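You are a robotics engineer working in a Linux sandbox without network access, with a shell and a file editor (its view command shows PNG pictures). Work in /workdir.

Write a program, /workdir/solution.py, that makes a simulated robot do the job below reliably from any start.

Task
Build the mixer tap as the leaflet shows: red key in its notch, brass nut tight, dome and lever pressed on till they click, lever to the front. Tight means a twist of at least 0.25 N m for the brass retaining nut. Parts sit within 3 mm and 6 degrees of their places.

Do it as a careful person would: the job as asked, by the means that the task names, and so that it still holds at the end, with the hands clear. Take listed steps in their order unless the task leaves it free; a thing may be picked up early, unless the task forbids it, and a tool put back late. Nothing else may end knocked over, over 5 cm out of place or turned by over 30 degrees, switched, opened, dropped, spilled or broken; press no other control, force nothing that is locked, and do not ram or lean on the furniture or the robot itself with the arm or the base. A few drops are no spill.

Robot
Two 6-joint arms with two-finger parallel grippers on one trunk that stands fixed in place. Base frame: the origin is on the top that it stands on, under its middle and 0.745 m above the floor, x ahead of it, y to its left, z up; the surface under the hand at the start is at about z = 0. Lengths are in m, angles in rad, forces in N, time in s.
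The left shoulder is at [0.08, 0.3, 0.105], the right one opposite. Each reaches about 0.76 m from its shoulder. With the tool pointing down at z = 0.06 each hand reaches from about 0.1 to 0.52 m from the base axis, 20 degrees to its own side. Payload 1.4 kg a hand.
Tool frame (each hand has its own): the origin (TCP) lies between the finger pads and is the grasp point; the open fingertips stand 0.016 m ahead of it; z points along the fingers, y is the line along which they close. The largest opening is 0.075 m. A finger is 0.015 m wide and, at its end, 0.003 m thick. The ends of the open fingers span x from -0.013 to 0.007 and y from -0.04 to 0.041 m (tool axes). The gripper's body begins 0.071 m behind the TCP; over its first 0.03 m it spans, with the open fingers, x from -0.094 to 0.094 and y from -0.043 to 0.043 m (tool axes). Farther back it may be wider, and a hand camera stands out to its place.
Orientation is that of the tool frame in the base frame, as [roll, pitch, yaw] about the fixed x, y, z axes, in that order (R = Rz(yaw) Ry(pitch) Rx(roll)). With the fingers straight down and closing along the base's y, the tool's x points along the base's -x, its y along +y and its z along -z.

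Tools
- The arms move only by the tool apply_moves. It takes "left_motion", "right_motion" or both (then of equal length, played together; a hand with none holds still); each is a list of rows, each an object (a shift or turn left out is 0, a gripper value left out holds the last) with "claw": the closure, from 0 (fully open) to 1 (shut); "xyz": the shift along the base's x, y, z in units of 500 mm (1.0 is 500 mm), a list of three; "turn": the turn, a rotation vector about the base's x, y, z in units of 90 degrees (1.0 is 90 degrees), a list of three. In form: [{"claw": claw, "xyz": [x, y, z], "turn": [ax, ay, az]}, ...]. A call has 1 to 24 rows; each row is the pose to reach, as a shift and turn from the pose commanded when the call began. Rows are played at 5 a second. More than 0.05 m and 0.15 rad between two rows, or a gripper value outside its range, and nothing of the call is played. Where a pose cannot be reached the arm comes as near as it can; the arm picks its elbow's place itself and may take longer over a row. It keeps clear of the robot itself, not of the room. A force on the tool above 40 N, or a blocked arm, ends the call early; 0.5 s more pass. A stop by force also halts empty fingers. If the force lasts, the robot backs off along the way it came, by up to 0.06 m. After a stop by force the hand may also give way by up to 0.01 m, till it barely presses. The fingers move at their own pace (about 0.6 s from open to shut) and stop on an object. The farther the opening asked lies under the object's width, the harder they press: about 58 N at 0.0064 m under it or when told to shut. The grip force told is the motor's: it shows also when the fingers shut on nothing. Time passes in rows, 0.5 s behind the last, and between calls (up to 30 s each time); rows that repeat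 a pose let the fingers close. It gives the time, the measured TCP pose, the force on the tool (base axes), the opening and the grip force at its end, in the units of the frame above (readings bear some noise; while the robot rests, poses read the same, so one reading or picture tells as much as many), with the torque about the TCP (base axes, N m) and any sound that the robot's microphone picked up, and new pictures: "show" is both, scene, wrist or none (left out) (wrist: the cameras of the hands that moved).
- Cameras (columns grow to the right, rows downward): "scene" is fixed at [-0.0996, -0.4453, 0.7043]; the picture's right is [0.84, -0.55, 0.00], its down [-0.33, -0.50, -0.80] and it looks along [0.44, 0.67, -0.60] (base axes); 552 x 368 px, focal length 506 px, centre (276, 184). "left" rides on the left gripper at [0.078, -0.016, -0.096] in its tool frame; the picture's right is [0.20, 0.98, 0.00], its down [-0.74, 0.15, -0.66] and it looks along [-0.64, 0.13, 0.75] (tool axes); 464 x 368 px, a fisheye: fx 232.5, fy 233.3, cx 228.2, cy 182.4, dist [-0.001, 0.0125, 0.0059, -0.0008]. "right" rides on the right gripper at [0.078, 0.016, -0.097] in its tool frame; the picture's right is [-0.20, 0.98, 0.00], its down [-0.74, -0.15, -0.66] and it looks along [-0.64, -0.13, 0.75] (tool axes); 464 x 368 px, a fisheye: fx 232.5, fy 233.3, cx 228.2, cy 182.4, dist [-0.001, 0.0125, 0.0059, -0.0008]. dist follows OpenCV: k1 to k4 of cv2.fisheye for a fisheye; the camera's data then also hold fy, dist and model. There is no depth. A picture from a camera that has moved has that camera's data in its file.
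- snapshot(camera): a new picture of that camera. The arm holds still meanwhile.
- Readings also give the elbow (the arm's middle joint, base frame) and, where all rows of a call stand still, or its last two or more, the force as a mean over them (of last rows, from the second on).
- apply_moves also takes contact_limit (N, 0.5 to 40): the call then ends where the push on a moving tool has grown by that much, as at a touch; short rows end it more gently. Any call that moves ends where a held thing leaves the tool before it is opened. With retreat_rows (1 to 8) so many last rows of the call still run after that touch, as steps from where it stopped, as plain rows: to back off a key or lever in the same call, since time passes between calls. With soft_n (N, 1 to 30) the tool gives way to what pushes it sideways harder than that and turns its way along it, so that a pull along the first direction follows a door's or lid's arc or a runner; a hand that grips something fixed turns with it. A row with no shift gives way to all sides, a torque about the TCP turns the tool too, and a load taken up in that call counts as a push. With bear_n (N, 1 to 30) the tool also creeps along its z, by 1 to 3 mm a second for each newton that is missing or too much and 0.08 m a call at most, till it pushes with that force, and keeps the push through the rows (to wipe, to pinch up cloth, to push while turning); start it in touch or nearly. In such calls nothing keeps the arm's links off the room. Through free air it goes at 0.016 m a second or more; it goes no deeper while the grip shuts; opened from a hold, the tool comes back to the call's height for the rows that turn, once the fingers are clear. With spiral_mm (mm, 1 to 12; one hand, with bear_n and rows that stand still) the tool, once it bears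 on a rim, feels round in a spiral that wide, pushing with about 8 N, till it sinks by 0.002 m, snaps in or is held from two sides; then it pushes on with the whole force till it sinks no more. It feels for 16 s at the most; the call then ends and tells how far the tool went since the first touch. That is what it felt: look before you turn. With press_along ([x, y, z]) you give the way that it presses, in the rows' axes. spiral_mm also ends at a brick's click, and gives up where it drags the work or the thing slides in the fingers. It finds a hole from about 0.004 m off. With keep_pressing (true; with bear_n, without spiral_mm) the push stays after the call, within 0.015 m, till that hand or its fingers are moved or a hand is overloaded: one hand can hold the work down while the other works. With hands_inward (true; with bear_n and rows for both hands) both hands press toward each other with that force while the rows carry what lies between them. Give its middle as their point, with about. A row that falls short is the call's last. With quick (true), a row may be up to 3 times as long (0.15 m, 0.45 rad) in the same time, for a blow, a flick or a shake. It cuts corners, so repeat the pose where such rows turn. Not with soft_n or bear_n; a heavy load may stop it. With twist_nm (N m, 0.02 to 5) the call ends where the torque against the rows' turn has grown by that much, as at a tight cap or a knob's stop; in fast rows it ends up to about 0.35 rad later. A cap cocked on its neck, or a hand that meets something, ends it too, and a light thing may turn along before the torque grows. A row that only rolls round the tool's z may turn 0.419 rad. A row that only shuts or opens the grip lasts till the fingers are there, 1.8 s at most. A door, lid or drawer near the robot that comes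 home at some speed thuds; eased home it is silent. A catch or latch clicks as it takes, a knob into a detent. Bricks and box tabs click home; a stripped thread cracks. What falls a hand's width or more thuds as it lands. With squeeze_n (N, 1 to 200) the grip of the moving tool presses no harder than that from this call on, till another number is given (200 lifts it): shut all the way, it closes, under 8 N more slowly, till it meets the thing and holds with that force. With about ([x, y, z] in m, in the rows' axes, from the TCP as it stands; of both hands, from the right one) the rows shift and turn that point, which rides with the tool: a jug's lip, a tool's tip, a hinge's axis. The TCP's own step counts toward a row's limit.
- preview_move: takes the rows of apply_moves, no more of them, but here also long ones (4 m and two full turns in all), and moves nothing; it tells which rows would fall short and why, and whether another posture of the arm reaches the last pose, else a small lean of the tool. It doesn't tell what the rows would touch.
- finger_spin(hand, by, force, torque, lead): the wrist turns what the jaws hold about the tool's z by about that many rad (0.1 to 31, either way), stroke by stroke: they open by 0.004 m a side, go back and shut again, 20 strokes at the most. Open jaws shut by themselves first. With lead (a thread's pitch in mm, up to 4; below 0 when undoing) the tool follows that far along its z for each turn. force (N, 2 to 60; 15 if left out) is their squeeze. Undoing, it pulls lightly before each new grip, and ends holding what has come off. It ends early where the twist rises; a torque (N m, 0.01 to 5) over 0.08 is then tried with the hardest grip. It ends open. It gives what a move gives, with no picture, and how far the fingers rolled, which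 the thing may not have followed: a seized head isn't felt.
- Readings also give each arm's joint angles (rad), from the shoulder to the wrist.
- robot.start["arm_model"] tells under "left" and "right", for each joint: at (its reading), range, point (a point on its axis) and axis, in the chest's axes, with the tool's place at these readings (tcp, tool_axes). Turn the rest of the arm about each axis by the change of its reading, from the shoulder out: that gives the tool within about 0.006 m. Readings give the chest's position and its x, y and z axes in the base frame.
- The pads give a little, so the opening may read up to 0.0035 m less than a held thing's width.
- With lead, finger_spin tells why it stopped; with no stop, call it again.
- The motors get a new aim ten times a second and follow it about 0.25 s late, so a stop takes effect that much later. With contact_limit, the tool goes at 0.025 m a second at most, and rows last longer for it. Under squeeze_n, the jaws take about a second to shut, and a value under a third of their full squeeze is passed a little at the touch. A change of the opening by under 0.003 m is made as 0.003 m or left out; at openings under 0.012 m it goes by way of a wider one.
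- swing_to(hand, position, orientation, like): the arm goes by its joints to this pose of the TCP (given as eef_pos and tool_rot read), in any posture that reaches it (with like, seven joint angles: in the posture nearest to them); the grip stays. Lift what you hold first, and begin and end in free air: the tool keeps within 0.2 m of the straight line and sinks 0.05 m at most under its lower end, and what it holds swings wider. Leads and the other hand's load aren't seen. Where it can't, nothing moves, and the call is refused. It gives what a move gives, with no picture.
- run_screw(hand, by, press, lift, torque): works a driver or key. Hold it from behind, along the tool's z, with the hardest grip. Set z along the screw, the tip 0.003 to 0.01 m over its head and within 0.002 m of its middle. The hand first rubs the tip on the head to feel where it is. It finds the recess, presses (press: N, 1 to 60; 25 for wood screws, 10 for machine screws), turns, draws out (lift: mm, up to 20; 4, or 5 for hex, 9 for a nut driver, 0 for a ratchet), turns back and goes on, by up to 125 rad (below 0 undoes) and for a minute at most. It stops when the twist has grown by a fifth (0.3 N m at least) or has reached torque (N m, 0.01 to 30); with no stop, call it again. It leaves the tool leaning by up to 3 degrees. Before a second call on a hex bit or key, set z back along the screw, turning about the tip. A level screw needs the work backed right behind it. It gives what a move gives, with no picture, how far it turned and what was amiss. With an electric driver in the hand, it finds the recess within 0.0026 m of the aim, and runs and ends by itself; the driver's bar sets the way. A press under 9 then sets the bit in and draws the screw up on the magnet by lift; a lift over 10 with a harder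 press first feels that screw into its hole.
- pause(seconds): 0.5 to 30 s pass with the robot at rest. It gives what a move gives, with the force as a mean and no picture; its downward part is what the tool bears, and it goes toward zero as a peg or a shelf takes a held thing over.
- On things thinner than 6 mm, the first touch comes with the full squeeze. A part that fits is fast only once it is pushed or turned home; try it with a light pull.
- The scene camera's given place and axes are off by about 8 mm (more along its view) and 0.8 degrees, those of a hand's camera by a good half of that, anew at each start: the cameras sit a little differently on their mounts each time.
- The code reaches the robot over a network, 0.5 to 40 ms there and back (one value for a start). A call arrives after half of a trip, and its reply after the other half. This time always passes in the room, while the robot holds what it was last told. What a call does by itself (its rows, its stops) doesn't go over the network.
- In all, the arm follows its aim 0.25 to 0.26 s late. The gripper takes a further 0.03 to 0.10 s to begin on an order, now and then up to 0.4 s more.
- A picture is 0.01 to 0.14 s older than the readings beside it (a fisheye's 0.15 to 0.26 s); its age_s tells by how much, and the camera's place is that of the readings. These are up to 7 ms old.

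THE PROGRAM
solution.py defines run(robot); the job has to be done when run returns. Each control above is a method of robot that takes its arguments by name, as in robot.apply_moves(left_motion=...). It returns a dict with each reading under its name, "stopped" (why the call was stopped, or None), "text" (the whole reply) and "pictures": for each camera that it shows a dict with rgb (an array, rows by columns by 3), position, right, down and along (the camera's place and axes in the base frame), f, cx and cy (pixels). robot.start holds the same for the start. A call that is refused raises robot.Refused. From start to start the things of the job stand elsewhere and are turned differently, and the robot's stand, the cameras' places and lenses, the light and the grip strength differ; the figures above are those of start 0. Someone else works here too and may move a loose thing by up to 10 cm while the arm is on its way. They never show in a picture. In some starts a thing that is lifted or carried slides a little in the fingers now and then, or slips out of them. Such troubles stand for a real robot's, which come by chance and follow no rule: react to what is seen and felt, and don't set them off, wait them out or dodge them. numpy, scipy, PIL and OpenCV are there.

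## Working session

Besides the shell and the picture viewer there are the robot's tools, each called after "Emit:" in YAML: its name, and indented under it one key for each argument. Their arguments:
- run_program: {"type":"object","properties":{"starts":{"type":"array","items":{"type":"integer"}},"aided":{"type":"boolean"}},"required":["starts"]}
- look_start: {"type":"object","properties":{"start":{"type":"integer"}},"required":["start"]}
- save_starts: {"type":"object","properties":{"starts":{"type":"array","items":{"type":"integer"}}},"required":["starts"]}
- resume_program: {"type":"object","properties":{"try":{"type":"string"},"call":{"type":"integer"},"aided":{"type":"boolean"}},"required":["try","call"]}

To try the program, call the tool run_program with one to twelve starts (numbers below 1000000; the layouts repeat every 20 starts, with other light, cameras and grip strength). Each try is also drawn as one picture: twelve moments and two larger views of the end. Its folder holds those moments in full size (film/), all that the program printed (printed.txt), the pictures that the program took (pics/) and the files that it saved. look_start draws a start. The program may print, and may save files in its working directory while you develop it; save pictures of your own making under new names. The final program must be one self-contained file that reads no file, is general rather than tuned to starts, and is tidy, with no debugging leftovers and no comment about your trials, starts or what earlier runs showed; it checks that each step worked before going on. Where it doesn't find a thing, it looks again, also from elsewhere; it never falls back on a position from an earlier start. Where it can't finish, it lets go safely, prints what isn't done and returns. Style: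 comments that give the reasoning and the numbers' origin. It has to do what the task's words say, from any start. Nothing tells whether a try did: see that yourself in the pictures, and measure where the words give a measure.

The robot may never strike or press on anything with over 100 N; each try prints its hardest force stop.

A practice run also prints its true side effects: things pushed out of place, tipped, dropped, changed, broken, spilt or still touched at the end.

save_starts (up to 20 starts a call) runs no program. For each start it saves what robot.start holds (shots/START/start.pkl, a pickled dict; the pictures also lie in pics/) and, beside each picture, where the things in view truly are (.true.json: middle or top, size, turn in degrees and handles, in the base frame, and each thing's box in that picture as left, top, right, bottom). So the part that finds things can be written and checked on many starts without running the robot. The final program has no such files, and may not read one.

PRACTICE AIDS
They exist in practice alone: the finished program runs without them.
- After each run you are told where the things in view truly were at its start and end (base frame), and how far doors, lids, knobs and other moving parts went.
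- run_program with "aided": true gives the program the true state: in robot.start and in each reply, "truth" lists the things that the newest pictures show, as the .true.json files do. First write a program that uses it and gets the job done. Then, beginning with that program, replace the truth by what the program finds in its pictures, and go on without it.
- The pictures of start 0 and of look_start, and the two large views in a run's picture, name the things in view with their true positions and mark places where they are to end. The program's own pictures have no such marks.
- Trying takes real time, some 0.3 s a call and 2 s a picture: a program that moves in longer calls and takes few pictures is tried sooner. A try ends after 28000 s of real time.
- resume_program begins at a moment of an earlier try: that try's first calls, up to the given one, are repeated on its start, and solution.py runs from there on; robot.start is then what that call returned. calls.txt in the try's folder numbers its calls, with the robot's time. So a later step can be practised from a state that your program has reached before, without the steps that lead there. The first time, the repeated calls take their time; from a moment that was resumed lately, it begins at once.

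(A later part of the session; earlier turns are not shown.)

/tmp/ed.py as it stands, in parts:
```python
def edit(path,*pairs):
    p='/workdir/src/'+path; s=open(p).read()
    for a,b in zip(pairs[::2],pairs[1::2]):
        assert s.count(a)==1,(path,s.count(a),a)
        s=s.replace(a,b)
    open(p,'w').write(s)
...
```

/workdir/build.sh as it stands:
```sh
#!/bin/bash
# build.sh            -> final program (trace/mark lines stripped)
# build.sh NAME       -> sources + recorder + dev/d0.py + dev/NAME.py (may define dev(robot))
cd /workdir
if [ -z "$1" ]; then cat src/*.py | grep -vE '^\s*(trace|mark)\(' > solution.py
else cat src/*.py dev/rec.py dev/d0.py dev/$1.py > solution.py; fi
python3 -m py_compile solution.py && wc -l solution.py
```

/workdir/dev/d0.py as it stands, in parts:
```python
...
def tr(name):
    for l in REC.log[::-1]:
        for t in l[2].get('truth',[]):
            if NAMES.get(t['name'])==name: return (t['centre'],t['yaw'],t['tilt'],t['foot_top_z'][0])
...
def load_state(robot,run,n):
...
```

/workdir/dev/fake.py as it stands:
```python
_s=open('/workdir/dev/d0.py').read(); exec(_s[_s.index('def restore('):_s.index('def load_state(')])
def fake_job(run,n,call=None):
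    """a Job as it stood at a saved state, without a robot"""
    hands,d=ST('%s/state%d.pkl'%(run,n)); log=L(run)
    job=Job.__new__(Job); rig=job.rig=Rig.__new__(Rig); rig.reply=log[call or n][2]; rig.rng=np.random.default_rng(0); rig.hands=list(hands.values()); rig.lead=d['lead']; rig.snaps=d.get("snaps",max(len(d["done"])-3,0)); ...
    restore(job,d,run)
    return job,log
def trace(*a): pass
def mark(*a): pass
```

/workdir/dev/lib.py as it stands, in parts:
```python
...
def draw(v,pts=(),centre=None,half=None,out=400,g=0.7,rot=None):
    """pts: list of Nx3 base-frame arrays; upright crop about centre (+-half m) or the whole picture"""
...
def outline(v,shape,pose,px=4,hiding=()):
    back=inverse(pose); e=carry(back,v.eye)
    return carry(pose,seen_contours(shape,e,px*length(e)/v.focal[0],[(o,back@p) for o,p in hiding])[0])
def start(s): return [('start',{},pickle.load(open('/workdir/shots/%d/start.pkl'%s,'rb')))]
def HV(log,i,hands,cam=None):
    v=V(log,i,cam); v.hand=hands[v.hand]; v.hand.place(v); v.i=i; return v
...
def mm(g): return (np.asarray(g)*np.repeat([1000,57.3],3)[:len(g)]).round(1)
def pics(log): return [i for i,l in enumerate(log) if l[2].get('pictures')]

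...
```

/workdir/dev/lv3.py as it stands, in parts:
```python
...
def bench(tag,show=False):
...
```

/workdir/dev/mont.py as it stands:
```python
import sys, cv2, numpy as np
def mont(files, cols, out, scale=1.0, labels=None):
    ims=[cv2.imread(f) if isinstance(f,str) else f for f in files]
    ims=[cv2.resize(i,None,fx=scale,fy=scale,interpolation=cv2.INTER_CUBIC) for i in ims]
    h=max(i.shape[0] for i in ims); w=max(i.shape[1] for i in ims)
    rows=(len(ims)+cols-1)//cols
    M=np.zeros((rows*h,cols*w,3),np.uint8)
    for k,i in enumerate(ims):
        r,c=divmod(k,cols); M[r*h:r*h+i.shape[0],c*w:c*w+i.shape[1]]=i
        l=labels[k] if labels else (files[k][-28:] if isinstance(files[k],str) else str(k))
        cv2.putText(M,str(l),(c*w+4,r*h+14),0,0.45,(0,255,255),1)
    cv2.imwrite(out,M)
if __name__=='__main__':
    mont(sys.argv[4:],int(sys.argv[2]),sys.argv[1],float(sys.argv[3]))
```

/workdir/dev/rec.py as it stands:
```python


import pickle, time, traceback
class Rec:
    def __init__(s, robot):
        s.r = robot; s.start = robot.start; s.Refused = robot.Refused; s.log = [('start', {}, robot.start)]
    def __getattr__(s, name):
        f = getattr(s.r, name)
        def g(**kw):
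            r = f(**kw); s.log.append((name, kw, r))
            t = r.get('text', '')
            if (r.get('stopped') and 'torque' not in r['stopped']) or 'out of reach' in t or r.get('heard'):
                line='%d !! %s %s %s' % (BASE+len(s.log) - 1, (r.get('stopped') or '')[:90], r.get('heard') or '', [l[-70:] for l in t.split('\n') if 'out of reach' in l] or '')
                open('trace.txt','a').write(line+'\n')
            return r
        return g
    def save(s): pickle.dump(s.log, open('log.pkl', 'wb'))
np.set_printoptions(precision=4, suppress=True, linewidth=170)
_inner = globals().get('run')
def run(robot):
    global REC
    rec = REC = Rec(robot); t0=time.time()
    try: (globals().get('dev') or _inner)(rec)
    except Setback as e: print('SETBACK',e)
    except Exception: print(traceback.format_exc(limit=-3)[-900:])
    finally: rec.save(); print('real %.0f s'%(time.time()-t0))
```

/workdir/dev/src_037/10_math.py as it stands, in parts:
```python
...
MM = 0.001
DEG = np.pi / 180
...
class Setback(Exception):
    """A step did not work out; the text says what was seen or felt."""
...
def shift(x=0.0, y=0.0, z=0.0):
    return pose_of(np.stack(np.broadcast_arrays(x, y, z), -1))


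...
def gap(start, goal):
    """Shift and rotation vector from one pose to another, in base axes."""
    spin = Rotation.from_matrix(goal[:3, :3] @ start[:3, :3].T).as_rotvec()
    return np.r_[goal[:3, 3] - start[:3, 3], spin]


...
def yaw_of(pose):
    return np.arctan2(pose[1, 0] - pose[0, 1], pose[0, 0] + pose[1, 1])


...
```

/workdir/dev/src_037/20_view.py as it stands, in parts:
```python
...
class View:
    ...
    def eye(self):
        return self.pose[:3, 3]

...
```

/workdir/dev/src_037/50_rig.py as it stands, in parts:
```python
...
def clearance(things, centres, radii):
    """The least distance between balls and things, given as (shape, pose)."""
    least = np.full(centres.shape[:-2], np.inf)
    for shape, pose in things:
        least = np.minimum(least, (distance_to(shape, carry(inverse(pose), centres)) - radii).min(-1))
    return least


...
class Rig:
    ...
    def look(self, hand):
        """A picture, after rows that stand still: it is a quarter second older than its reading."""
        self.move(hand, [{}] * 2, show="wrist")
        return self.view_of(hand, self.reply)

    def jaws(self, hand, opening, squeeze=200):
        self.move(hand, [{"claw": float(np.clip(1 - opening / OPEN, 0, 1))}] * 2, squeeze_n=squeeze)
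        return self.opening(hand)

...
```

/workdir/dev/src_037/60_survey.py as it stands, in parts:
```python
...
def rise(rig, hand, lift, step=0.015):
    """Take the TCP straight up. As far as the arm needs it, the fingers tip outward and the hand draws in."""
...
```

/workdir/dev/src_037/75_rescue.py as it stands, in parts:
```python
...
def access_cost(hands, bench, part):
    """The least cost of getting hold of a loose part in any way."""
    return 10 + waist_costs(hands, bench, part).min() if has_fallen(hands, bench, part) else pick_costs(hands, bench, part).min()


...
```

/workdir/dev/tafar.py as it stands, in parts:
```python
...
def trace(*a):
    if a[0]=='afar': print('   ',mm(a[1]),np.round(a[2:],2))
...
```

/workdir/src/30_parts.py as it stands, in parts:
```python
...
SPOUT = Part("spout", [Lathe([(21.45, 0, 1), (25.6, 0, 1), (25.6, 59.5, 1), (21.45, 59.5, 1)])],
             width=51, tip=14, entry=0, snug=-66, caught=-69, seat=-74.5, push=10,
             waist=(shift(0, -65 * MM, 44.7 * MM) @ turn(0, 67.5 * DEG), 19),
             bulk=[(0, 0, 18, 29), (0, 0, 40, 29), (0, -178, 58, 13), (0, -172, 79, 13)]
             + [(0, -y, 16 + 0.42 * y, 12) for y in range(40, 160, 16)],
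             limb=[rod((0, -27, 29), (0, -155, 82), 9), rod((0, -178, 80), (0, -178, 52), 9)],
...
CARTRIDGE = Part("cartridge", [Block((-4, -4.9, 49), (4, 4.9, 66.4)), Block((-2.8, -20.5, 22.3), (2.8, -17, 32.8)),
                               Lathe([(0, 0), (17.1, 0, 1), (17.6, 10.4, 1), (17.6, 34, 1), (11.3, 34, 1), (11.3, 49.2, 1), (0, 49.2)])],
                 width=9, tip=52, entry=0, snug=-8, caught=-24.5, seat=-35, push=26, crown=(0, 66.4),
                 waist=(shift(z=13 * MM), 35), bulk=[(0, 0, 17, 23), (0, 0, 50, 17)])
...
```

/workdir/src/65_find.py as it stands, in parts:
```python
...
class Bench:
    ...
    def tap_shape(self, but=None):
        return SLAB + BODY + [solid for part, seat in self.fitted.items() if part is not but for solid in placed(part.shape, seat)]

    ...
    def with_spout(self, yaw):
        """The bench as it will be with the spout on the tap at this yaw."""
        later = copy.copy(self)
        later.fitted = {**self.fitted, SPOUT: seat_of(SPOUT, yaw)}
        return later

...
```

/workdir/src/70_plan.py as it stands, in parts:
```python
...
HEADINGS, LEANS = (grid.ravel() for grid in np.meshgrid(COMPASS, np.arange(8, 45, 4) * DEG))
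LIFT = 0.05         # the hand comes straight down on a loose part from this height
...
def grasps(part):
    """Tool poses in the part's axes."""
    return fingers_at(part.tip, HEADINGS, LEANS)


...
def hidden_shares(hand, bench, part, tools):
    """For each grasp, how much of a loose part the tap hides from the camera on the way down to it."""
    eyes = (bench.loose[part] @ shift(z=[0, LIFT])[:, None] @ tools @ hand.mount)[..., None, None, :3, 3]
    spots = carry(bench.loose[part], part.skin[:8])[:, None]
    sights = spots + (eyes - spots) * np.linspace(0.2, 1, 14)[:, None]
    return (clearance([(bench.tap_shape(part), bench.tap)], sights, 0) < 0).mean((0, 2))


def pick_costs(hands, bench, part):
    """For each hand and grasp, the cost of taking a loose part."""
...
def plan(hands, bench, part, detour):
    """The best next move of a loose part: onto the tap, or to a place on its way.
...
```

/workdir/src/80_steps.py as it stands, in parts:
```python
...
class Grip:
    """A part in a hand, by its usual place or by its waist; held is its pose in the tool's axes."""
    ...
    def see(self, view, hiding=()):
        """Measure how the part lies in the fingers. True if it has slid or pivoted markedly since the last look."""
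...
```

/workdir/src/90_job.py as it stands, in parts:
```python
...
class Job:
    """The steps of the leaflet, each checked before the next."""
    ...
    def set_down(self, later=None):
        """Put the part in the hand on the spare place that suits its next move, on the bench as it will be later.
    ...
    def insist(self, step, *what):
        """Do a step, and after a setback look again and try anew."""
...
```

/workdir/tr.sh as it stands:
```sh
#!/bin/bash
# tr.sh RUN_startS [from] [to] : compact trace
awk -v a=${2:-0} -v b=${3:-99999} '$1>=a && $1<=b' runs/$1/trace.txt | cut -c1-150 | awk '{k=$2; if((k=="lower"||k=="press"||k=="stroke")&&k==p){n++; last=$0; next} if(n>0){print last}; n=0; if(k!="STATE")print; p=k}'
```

```bash
cd /workdir; export OMP_NUM_THREADS=1; cat > dev/thid.py <<'E'
exec(open('/workdir/dev/lib.py').read()); exec(open('/workdir/dev/fake.py').read())
job,log=fake_job('038_start47',181); hands,b=job.rig.hands,job.bench; part=CARTRIDGE
print({p.name:mm(gap(np.eye(4),v)) for p,v in b.loose.items()},mm(gap(np.eye(4),b.tap)),{p.name:mm(gap(np.eye(4),v)) for p,v in b.fitted.items()})
c=pick_costs(hands,b,part)
for h,cc in zip(hands,c):
    k=np.argsort(cc)[:12]; k=k[np.isfinite(cc[k])]
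    if len(k): print(h.side,[(round(np.degrees(HEADINGS[i])),round(np.degrees(LEANS[i])),round(cc[i],1),round(s,2)) for i,s in zip(k,hidden_shares(h,b,part,grasps(part)[k]))])
m=plan(hands,b,part,4); print(m.cost,m.hand.side,m.place is None,hidden_shares(m.hand,b,part,m.grasp[None]))
now=yaw_of(b.fitted[SPOUT]); print([access_cost(hands,b.with_spout(now+a*DEG),part) for a in (0,-40,40,-80,80)])
H={h.side:h for h in hands}
i=[k for k in pics(log) if 181<k<=186 or 218<k<222 or 254<k<276]
mont([draw(HV(log,k,H),[outline(HV(log,k,H),part.shape,b.loose[part])]) for k in i],3,'/workdir/viz/hem.png',labels=i)
E
python3 dev/thid.py; ./tr.sh 038_start47 160 190
```

```text
{'cartridge': array([434.7, -42.9,  11.9,  -0. ,  -0. , -90. ]), 'nut': array([ 445.6, -111.4,   11.2,    0. ,    0. ,  180. ]), 'dome': array([ 338.9, -136.4,    9.5,    0. ,    0. ,   45. ]), 'lever': array([162.5,  -0.3,   0.3,   0. ,   0. ,  -1.7])} [363.7 128.9 143.6  -0.3  -0.1   8. ] {'spout': array([  0. ,   0.6, -74. ,   1.4,  -0. ,  -1.9])}
left [(0, 32, np.float64(48.3), np.float64(0.0)), (0, 36, np.float64(50.2), np.float64(0.0)), (0, 40, np.float64(55.6), np.float64(0.0)), (0, 44, np.float64(63.6), np.float64(0.0))]
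right [(90, 16, np.float64(2.8), np.float64(0.12)), (180, 24, np.float64(4.2), np.float64(0.0)), (90, 20, np.float64(5.1), np.float64(0.0)), (180, 28, np.float64(9.7), np.float64(0.0)), (180, 20, np.float64(13.4), np.float64(0.0)), (180, 32, np.float64(29.4), np.float64(0.0)), (180, 44, np.float64(30.6), np.float64(0.0)), (180, 36, np.float64(39.1), np.float64(0.0)), (180, 40, np.float64(40.0), np.float64(0.0)), (90, 24, np.float64(65.4), np.float64(0.0))]
5.049357582750599 right False [0.125]
[np.float64(2.8155795654936076), np.float64(1.4751621428327357), np.float64(1.6156352002451342), np.float64(1.4510115883134316), np.float64(1.4510115883134316)]
160 lower [-0.2 -0.3 -40.6 0 -0.1 -0.1] [1.1 -0.4 -3.2] T([0.373, 0.052, 0.148], 8.0, 1, 0.101)
169 lower [0.3 0.2 -66.6 0.1 0.1 -0.1] [0.4 0.3 -3.2] T([0.373, 0.052, 0.122], 8.0, 1, 0.076)
170 press [0.3 -0 -67.4 0.1 0.1 0] [-0.3 -0.1 -2.6] 0.00 T([0.373, 0.052, 0.121], 8.0, 1, 0.075)
177 press [-0.2 0.2 -73.6 -0 0.4 0.1] [0.1 0.3 7.3] 10.00 T([0.373, 0.052, 0.114], 8.0, 0, 0.068)
181 see tap [0.2 0.4 -0.2 0.2 0.1 0.1] 0.64
181 on tap spout [0.3 0.8 -73.2 1.1 0.4 -1.9] 0.43 [0.1 0.9 -71.7 0 0.3 -2.2] 0.44 T([0.372, 0.051, 0.113], 7.0, 2, 0.065)
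181 plan cartridge right 4.30 16.00 False False
185 see cartridge [1.4 1.2 0.3 -0.8 0.1 -0.5] 0.23 T([0.433, -0.043, 0.043], -88.0, 0, 0.009)
185 setback the cartridge is not where it was
```

View /workdir/viz/hem.png

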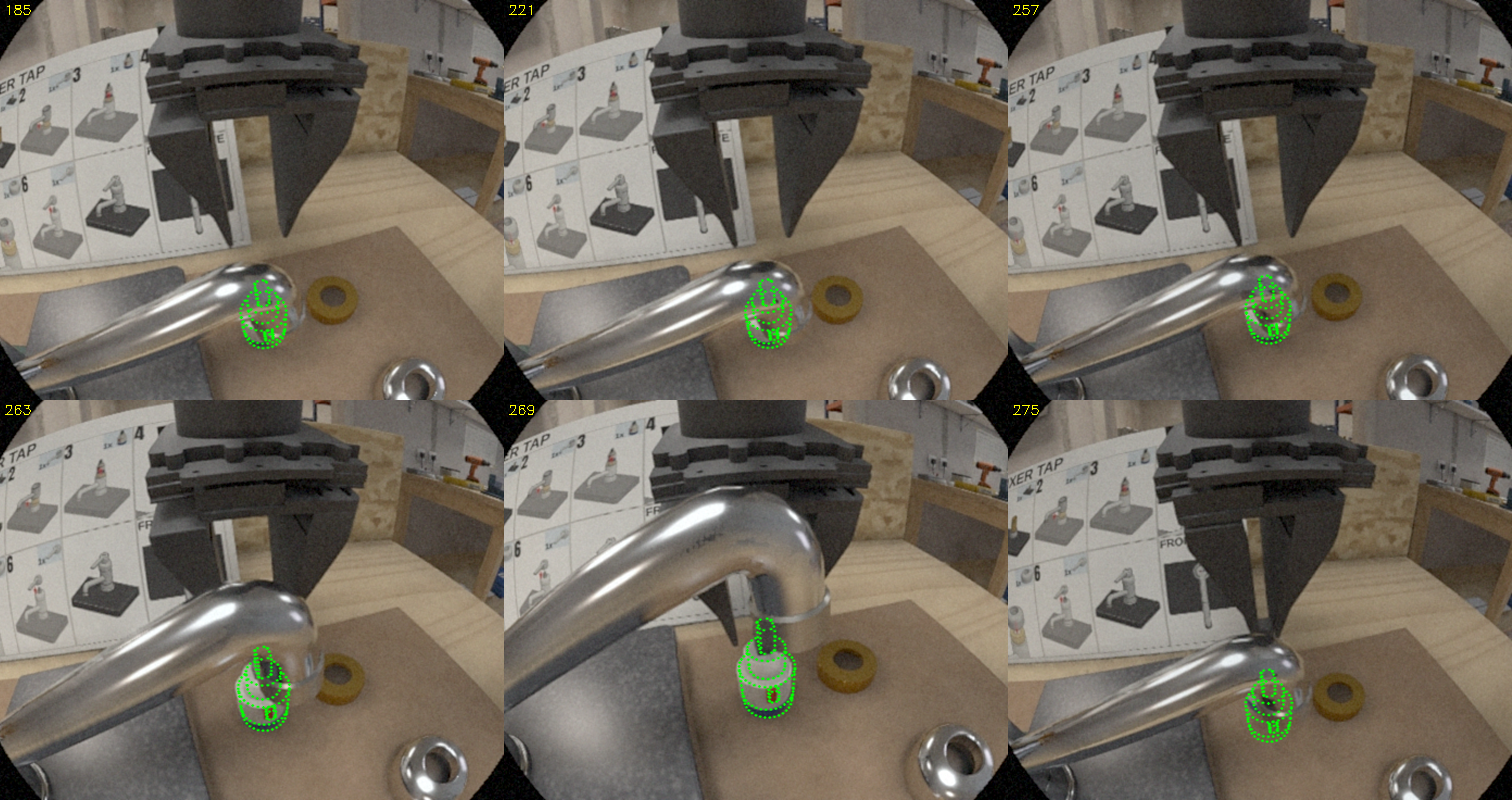

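```bash
cd /workdir; export OMP_NUM_THREADS=1; python3 - <<'E'
exec(open('/workdir/dev/ed.py').read())
edit('70_plan.py','''    """For each grasp, how much of a loose part the tap hides from the camera on the way down to it."""
    eyes = (bench.loose[part] @ shift(z=[0, LIFT])[:, None] @ tools @ hand.mount)[..., None, None, :3, 3]
''','''    """For each grasp, the most that the tap hides of a loose part from the camera on the way down to it."""
    eyes = (bench.loose[part] @ shift(z=[0, LIFT / 2, LIFT])[:, None] @ tools @ hand.mount)[..., None, None, :3, 3]
''','''    return (clearance([(bench.tap_shape(part), bench.tap)], sights, 0) < 0).mean((0, 2))
''','''    # The margin covers the spout's bend, which its shape leaves out.
    return (clearance([(bench.tap_shape(part), bench.tap)], sights, 6 * MM) < 0).mean(-1).max(0)
''')
E
python3 dev/thid.py; (python3 dev/tplan.py 0 1 2 3 4 5 6 7 8 9 > /tmp/pl_a.txt &  python3 dev/tplan.py 10 11 12 13 14 15 16 17 18 19 > /tmp/pl_b.txt; wait); cat /tmp/pl_a.txt /tmp/pl_b.txt | sed 's/ *[0-9]*s$//' > /tmp/pl_after.txt; sed 's/ *[0-9]*s$//' /tmp/pl_before.txt | diff - /tmp/pl_after.txt
```

```text
{'cartridge': array([434.7, -42.9,  11.9,  -0. ,  -0. , -90. ]), 'nut': array([ 445.6, -111.4,   11.2,    0. ,    0. ,  180. ]), 'dome': array([ 338.9, -136.4,    9.5,    0. ,    0. ,   45. ]), 'lever': array([162.5,  -0.3,   0.3,   0. ,   0. ,  -1.7])} [363.7 128.9 143.6  -0.3  -0.1   8. ] {'spout': array([  0. ,   0.6, -74. ,   1.4,  -0. ,  -1.9])}
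left [(0, 32, np.float64(48.3), np.float64(0.0)), (0, 36, np.float64(50.2), np.float64(0.0)), (0, 40, np.float64(56.3), np.float64(0.12)), (0, 44, np.float64(65.1), np.float64(0.25))]
right [(180, 24, np.float64(4.2), np.float64(0.0)), (90, 16, np.float64(6.6), np.float64(0.75)), (90, 20, np.float64(8.1), np.float64(0.5)), (180, 28, np.float64(9.7), np.float64(0.0)), (180, 20, np.float64(13.4), np.float64(0.0)), (180, 32, np.float64(29.4), np.float64(0.0)), (180, 44, np.float64(30.6), np.float64(0.0)), (180, 36, np.float64(39.1), np.float64(0.0)), (180, 40, np.float64(40.0), np.float64(0.0)), (90, 24, np.float64(67.7), np.float64(0.38))]
6.313011362356347 right False [0.]
[np.float64(4.220577295684968), np.float64(1.4751621428327357), np.float64(1.6156352002451342), np.float64(1.4510115883134316), np.float64(1.4510115883134316)]
2c2
<  1 spo l3.7(l20 e0.3) | car r3.3(l16 e-0.2)> r2.0(l32 e0.8) | nut r2.0(l28 e0.5) | dom r1.6(l24 e0.8) | lev r3.2(l12 e0.2)> r2.4(l28 e0.5) |
---
>  1 spo l3.7(l20 e0.3) | car r3.3(l16 e-0.2)> r2.0(l32 e0.8) | nut r2.0(l28 e0.5) | dom r1.6(l24 e0.8) | lev r3.3(l12 e0.2)> r2.4(l28 e0.5) |
```

```bash
cd /workdir; for r in runs/038_*; do echo $r; grep -A4 PIVOT $r/trace.txt | cut -c1-140; done; head -20 runs/036_start49/calls.txt; wc -l runs/036_start49/calls.txt; tail -3 runs/036_start49/trace.txt; ./tr.sh 036_start49 300 420 | grep -v 'find '
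```

```text
runs/038_start43
46 PIVOT 
47 held [-2.2 -0 1.1 -0.3 -34.7 2] 0.51 T([0.41, 0.464, 0.111], -129.0, 54, -0.004)
49 held [-1.4 0.1 2.3 0.7 -4.7 -0.6] 0.43 T([0.165, 0.084, 0.073], -178.0, 22, -0.01)
51 lower [-1.3 1.3 4.1 0.4 0.2 -0.1] [-1.2 1.5 -3.2] T([0.16, 0.074, 0.033], -179.0, 16, -0.04)
52 lower [-0.8 2.2 1 0.3 0.2 0] [0.6 -1.5 -2.2] T([0.16, 0.072, 0.03], -179.0, 16, -0.043)
runs/038_start45
runs/038_start46
53 PIVOT 
54 held [0.9 1.1 3.3 -2.5 -49.7 5.5] 0.43 T([0.338, 0.406, 0.112], -148.0, 68, -0.001)
54 STATE taken
56 held [-2.7 -0.6 -0.3 -0.1 -9.7 1.5] 0.60 T([0.324, 0.097, 0.191], -46.0, 15, 0.123)
56 see tap [-3.4 -2 0.1 0 -0.4 -0.2] 0.60
runs/038_start47
runs/038_start49
runs/038_start51
50 PIVOT 
51 held [-3.6 -0.1 2.3 -0.7 -43.1 1.2] 0.63 T([0.361, 0.435, 0.114], 12.0, 58, -0.002)
51 STATE taken
54 held [-0.2 0.3 0.4 -0.8 -0.7 2] 0.56 T([0.431, 0.244, 0.204], 158.0, 5, 0.15)
54 see tap [1.2 0.3 0.9 -0.1 -0.4 -0.9] 0.64
runs/038_start55
50 PIVOT 
51 held [-4.8 0.1 1.3 0.2 -49.2 -0.6] 0.61 T([0.304, 0.385, 0.114], -5.0, 62, -0.003)
51 STATE taken
53 held [-1.1 0.4 0.9 -0.5 -3.6 0.1] 0.65 T([0.309, 0.034, 0.194], -30.0, 9, 0.134)
53 see tap [-1.9 -1.3 -2.1 0.2 -0 -0.2] 0.60
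runs/038_start56
50 PIVOT 
51 held [-1.1 0.4 0.8 1.1 -32 4.8] 0.48 T([0.269, 0.428, 0.114], -24.0, 55, -0.002)
51 STATE taken
54 held [-0.7 0.4 0.9 -0.9 -0.3 2] 0.50 T([0.379, 0.252, 0.203], 142.0, 6, 0.147)
54 see tap [1.5 -0.8 0.7 0.1 -0.2 0] 0.57
1 2.0 s apply_moves
2 4.6 s apply_moves
3 6.3 s apply_moves
4 8.9 s apply_moves
5 9.8 s apply_moves
6 13.3 s apply_moves
7 14.2 s apply_moves
8 18.0 s apply_moves
9 18.9 s apply_moves
10 20.6 s apply_moves
11 21.6 s apply_moves
12 24.5 s apply_moves
13 25.4 s apply_moves
14 29.2 s apply_moves
15 30.1 s apply_moves
16 35.4 s apply_moves
17 36.6 s apply_moves
18 37.5 s apply_moves
19 38.4 s apply_moves
20 42.0 s apply_moves
579 runs/036_start49/calls.txt
577 find cartridge [313.7 33.2 30.7 46.1 79.4 26.2] 0.50 1.137675 T([0.345, 0.025, 0.025], 77.0, 90, 0.0)
577 STATE located
577 setback no hand can get at the cartridge where it lies
301 held [-0.5 0.4 -0.8 -0.3 0.2 0.2] 0.57 T([0.389, 0.004, 0.094], 71.0, 0, 0.061)
302 !!  thud 
302 DROP cartridge 12 14
302 setback dropped on purpose
333 tap [234.7 169.5 144.3 -0.1 -0 106.3] 0.50
345 setback no hand can get at the cartridge where it lies
375 tap [234.7 169.4 145.2 -0.1 -0 106.4] 0.49
387 setback no hand can get at the cartridge where it lies
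417 tap [234.6 169.4 144.6 -0.1 -0 106.4] 0.49
```

```bash
cd /workdir; cat > dev/tipback.py <<'E'
class Enough(BaseException): pass
def dev(robot):
    real_take=Job.take; real_book=Job.book; real_ways=Grip.ways_down; st={}
    if robot.start['time_s']>100:
        job,_=load_state(robot,'036_start49',345)
        job.insist(job.fit,CARTRIDGE); print('cartridge home'); return
    def take(job,part,move,by_waist=False):
        real_take(job,part,move,by_waist)
        if part is SPOUT and not st:
            st['skip']=1+int(abs(job.bench.tap[0,3])*1e6)%4; g=job.grip; print('skip',st['skip'])
            rise(job.rig,g.hand,0.07); job.rig.jaws(g.hand,0,squeeze=9); job.rig.jaws(g.hand,0); rise(job.rig,g.hand,0.02); trace('PIVOT')
            g.see(job.rig.look(g.hand))
            Grip.ways_down=lambda grip: itertools.islice(real_ways(grip),st['skip'],None)
            try: job.set_down()
            finally: Grip.ways_down=real_ways
            job.rig.look(g.hand); trace('DOWN',tr('spout'))
            raise Setback('put down on purpose')
    def book(job,part):
        real_book(job,part)
        if part is SPOUT: raise Enough()
    Job.take=take; Job.book=book
    try: _inner(robot)
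    except Enough: print('spout home')
E
./build.sh tipback
```

```text
2766 solution.py
```

Emit:
run_program:
  starts: [43,46,51,55,56,48]
  aided: true

```text
start 43: the program ran to its end; ended at 413 s after 240 calls; force stops 0; side effects: none; picture: runs/039_start43/film.png
truly, at the start (base frame, m): granite offcut with the tap body middle [0.321, 0.135, 0.078], turned -123.0 degrees; swivel spout middle [0.415, 0.47, 0.034], turned -142.0 degrees; tap cartridge middle [0.509, -0.084, 0.043], turned -102.0 degrees; brass retaining nut middle [0.464, -0.181, 0.016], turned -143.0 degrees; chrome dome middle [0.337, -0.211, 0.023], turned -113.0 degrees; tap lever middle [0.344, -0.1, 0.025], turned -90.0 degrees; tap kit board middle [0.385, 0.11, 0.032], turned -90.0 degrees; mixer tap leaflet middle [0.643, 0.11, 0.133], turned -90.0 degrees
truly, at the end (base frame, m): granite offcut with the tap body middle [0.321, 0.135, 0.078], turned -123.0 degrees; swivel spout middle [0.291, 0.155, 0.113], turned -123.0 degrees; tap cartridge middle [0.509, -0.084, 0.043], turned -102.0 degrees; brass retaining nut middle [0.464, -0.181, 0.016], turned -143.0 degrees; chrome dome middle [0.337, -0.211, 0.023], turned -113.0 degrees; tap lever middle [0.344, -0.1, 0.025], turned -90.0 degrees; tap kit board middle [0.385, 0.11, 0.032], turned -90.0 degrees; mixer tap leaflet middle [0.643, 0.11, 0.133], turned -90.0 degrees
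skip 4
Setback: put down on purpose
Setback: the spout has slipped too far in the fingers
spout home
real 588 s

start 46: the program ran to its end; ended at 452 s after 239 calls; force stops 0; side effects: none; picture: runs/039_start46/film.png
truly, at the start (base frame, m): granite offcut with the tap body middle [0.341, 0.111, 0.078], turned -45.0 degrees; swivel spout middle [0.329, 0.413, 0.037], turned -169.0 degrees; tap cartridge middle [0.43, -0.085, 0.043], turned 102.0 degrees; brass retaining nut middle [0.443, -0.18, 0.016], turned -24.0 degrees; chrome dome middle [0.336, -0.198, 0.023], turned -91.0 degrees; tap lever middle [0.326, -0.108, 0.025], turned -91.0 degrees; tap kit board middle [0.369, 0.102, 0.032], turned -91.0 degrees; mixer tap leaflet middle [0.647, 0.077, 0.133], turned -90.0 degrees
truly, at the end (base frame, m): granite offcut with the tap body middle [0.341, 0.111, 0.078], turned -45.0 degrees; swivel spout middle [0.318, 0.082, 0.114], turned -42.0 degrees; tap cartridge middle [0.43, -0.085, 0.043], turned 102.0 degrees; brass retaining nut middle [0.443, -0.18, 0.016], turned -24.0 degrees; chrome dome middle [0.336, -0.198, 0.023], turned -91.0 degrees; tap lever middle [0.326, -0.108, 0.025], turned -91.0 degrees; tap kit board middle [0.369, 0.102, 0.032], turned -91.0 degrees; mixer tap leaflet middle [0.647, 0.077, 0.133], turned -90.0 degrees
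skip 1
Setback: the spout has slipped in the fingers
Setback: the spout has slipped too far in the fingers
spout home
real 641 s

start 51: the program ran to its end; ended at 330 s after 174 calls; force stops 0; side effects: none; picture: runs/039_start51/film.png
truly, at the start (base frame, m): granite offcut with the tap body middle [0.36, 0.171, 0.078], turned -90.0 degrees; swivel spout middle [0.371, 0.429, 0.037], turned 27.0 degrees; tap cartridge middle [0.495, 0.051, 0.043], turned 54.0 degrees; brass retaining nut middle [0.447, -0.13, 0.016], turned -90.0 degrees; chrome dome middle [0.347, -0.129, 0.023], turned -90.0 degrees; tap lever middle [0.337, -0.039, 0.025], turned -90.0 degrees; tap kit board middle [0.38, 0.171, 0.032], turned -90.0 degrees; mixer tap leaflet middle [0.65, 0.158, 0.133], turned -89.0 degrees
truly, at the end (base frame, m): granite offcut with the tap body middle [0.36, 0.171, 0.078], turned -90.0 degrees; swivel spout middle [0.323, 0.175, 0.113], turned -93.0 degrees; tap cartridge middle [0.495, 0.051, 0.043], turned 54.0 degrees; brass retaining nut middle [0.448, -0.13, 0.016], turned -90.0 degrees; chrome dome middle [0.348, -0.129, 0.023], turned -90.0 degrees; tap lever middle [0.337, -0.039, 0.025], turned -90.0 degrees; tap kit board middle [0.38, 0.171, 0.032], turned -90.0 degrees; mixer tap leaflet middle [0.65, 0.158, 0.133], turned -89.0 degrees
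skip 4
Setback: put down on purpose
spout home
real 487 s

start 55: the program ran to its end; ended at 440 s after 230 calls; force stops 0; side effects: none; picture: runs/039_start55/film.png
truly, at the start (base frame, m): granite offcut with the tap body middle [0.335, 0.138, 0.078], turned -167.0 degrees; swivel spout middle [0.31, 0.375, 0.038], turned -22.0 degrees; tap cartridge middle [0.39, -0.02, 0.043], turned -100.0 degrees; brass retaining nut middle [0.398, -0.16, 0.016], turned -12.0 degrees; chrome dome middle [0.305, -0.14, 0.023], turned -90.0 degrees; tap lever middle [0.294, -0.05, 0.025], turned -90.0 degrees; tap kit board middle [0.335, 0.16, 0.032], turned -90.0 degrees; mixer tap leaflet middle [0.595, 0.116, 0.133], turned -90.0 degrees
truly, at the end (base frame, m): granite offcut with the tap body middle [0.335, 0.138, 0.078], turned -167.0 degrees; swivel spout middle [0.329, 0.174, 0.114], turned -169.0 degrees; tap cartridge middle [0.391, -0.02, 0.043], turned -100.0 degrees; brass retaining nut middle [0.398, -0.16, 0.016], turned -12.0 degrees; chrome dome middle [0.305, -0.14, 0.023], turned -90.0 degrees; tap lever middle [0.294, -0.05, 0.025], turned -90.0 degrees; tap kit board middle [0.335, 0.16, 0.032], turned -90.0 degrees; mixer tap leaflet middle [0.595, 0.116, 0.133], turned -90.0 degrees
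Setback: stopped in row 1 (left hand): the held thing left the tool
skip 2
Setback: put down on purpose
spout home
real 575 s

start 56: the program ran to its end; ended at 326 s after 178 calls; force stops 0; side effects: none; picture: runs/039_start56/film.png
truly, at the start (base frame, m): granite offcut with the tap body middle [0.285, 0.186, 0.078], turned -90.0 degrees; swivel spout middle [0.281, 0.423, 0.037], turned -8.0 degrees; tap cartridge middle [0.422, 0.081, 0.043], turned 178.0 degrees; brass retaining nut middle [0.385, -0.092, 0.016], turned -23.0 degrees; chrome dome middle [0.274, -0.114, 0.023], turned -90.0 degrees; tap lever middle [0.264, -0.024, 0.025], turned -90.0 degrees; tap kit board middle [0.305, 0.186, 0.032], turned -90.0 degrees; mixer tap leaflet middle [0.583, 0.078, 0.133], turned -87.0 degrees
truly, at the end (base frame, m): granite offcut with the tap body middle [0.285, 0.186, 0.078], turned -90.0 degrees; swivel spout middle [0.249, 0.192, 0.114], turned -94.0 degrees; tap cartridge middle [0.422, 0.081, 0.043], turned 178.0 degrees; brass retaining nut middle [0.386, -0.092, 0.016], turned -23.0 degrees; chrome dome middle [0.274, -0.114, 0.023], turned -90.0 degrees; tap lever middle [0.264, -0.024, 0.025], turned -90.0 degrees; tap kit board middle [0.305, 0.186, 0.032], turned -90.0 degrees; mixer tap leaflet middle [0.583, 0.078, 0.133], turned -87.0 degrees
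skip 3
Setback: put down on purpose
spout home
real 498 s

start 48: the program ran to its end; ended at 368 s after 209 calls; force stops 0; side effects: none; picture: runs/039_start48/film.png
truly, at the start (base frame, m): granite offcut with the tap body middle [0.378, 0.163, 0.078], turned -15.0 degrees; swivel spout middle [0.455, 0.445, 0.037], turned 12.0 degrees; tap cartridge middle [0.453, 0.0, 0.043], turned -90.0 degrees; brass retaining nut middle [0.455, -0.09, 0.016], turned -90.0 degrees; chrome dome middle [0.355, -0.09, 0.023], turned -90.0 degrees; tap lever middle [0.344, 0.0, 0.025], turned -90.0 degrees; tap kit board middle [0.385, 0.21, 0.032], turned -90.0 degrees; mixer tap leaflet middle [0.65, 0.157, 0.133], turned -88.0 degrees
truly, at the end (base frame, m): granite offcut with the tap body middle [0.378, 0.163, 0.078], turned -16.0 degrees; swivel spout middle [0.45, 0.151, 0.113], turned 48.0 degrees; tap cartridge middle [0.453, 0.0, 0.043], turned -90.0 degrees; brass retaining nut middle [0.455, -0.09, 0.016], turned -90.0 degrees; chrome dome middle [0.355, -0.09, 0.023], turned -90.0 degrees; tap lever middle [0.15, 0.048, 0.016], turned -120.0 degrees; tap kit board middle [0.385, 0.21, 0.032], turned -90.0 degrees; mixer tap leaflet middle [0.65, 0.157, 0.133], turned -88.0 degrees
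skip 3
Setback: put down on purpose
spout home
real 574 s
```

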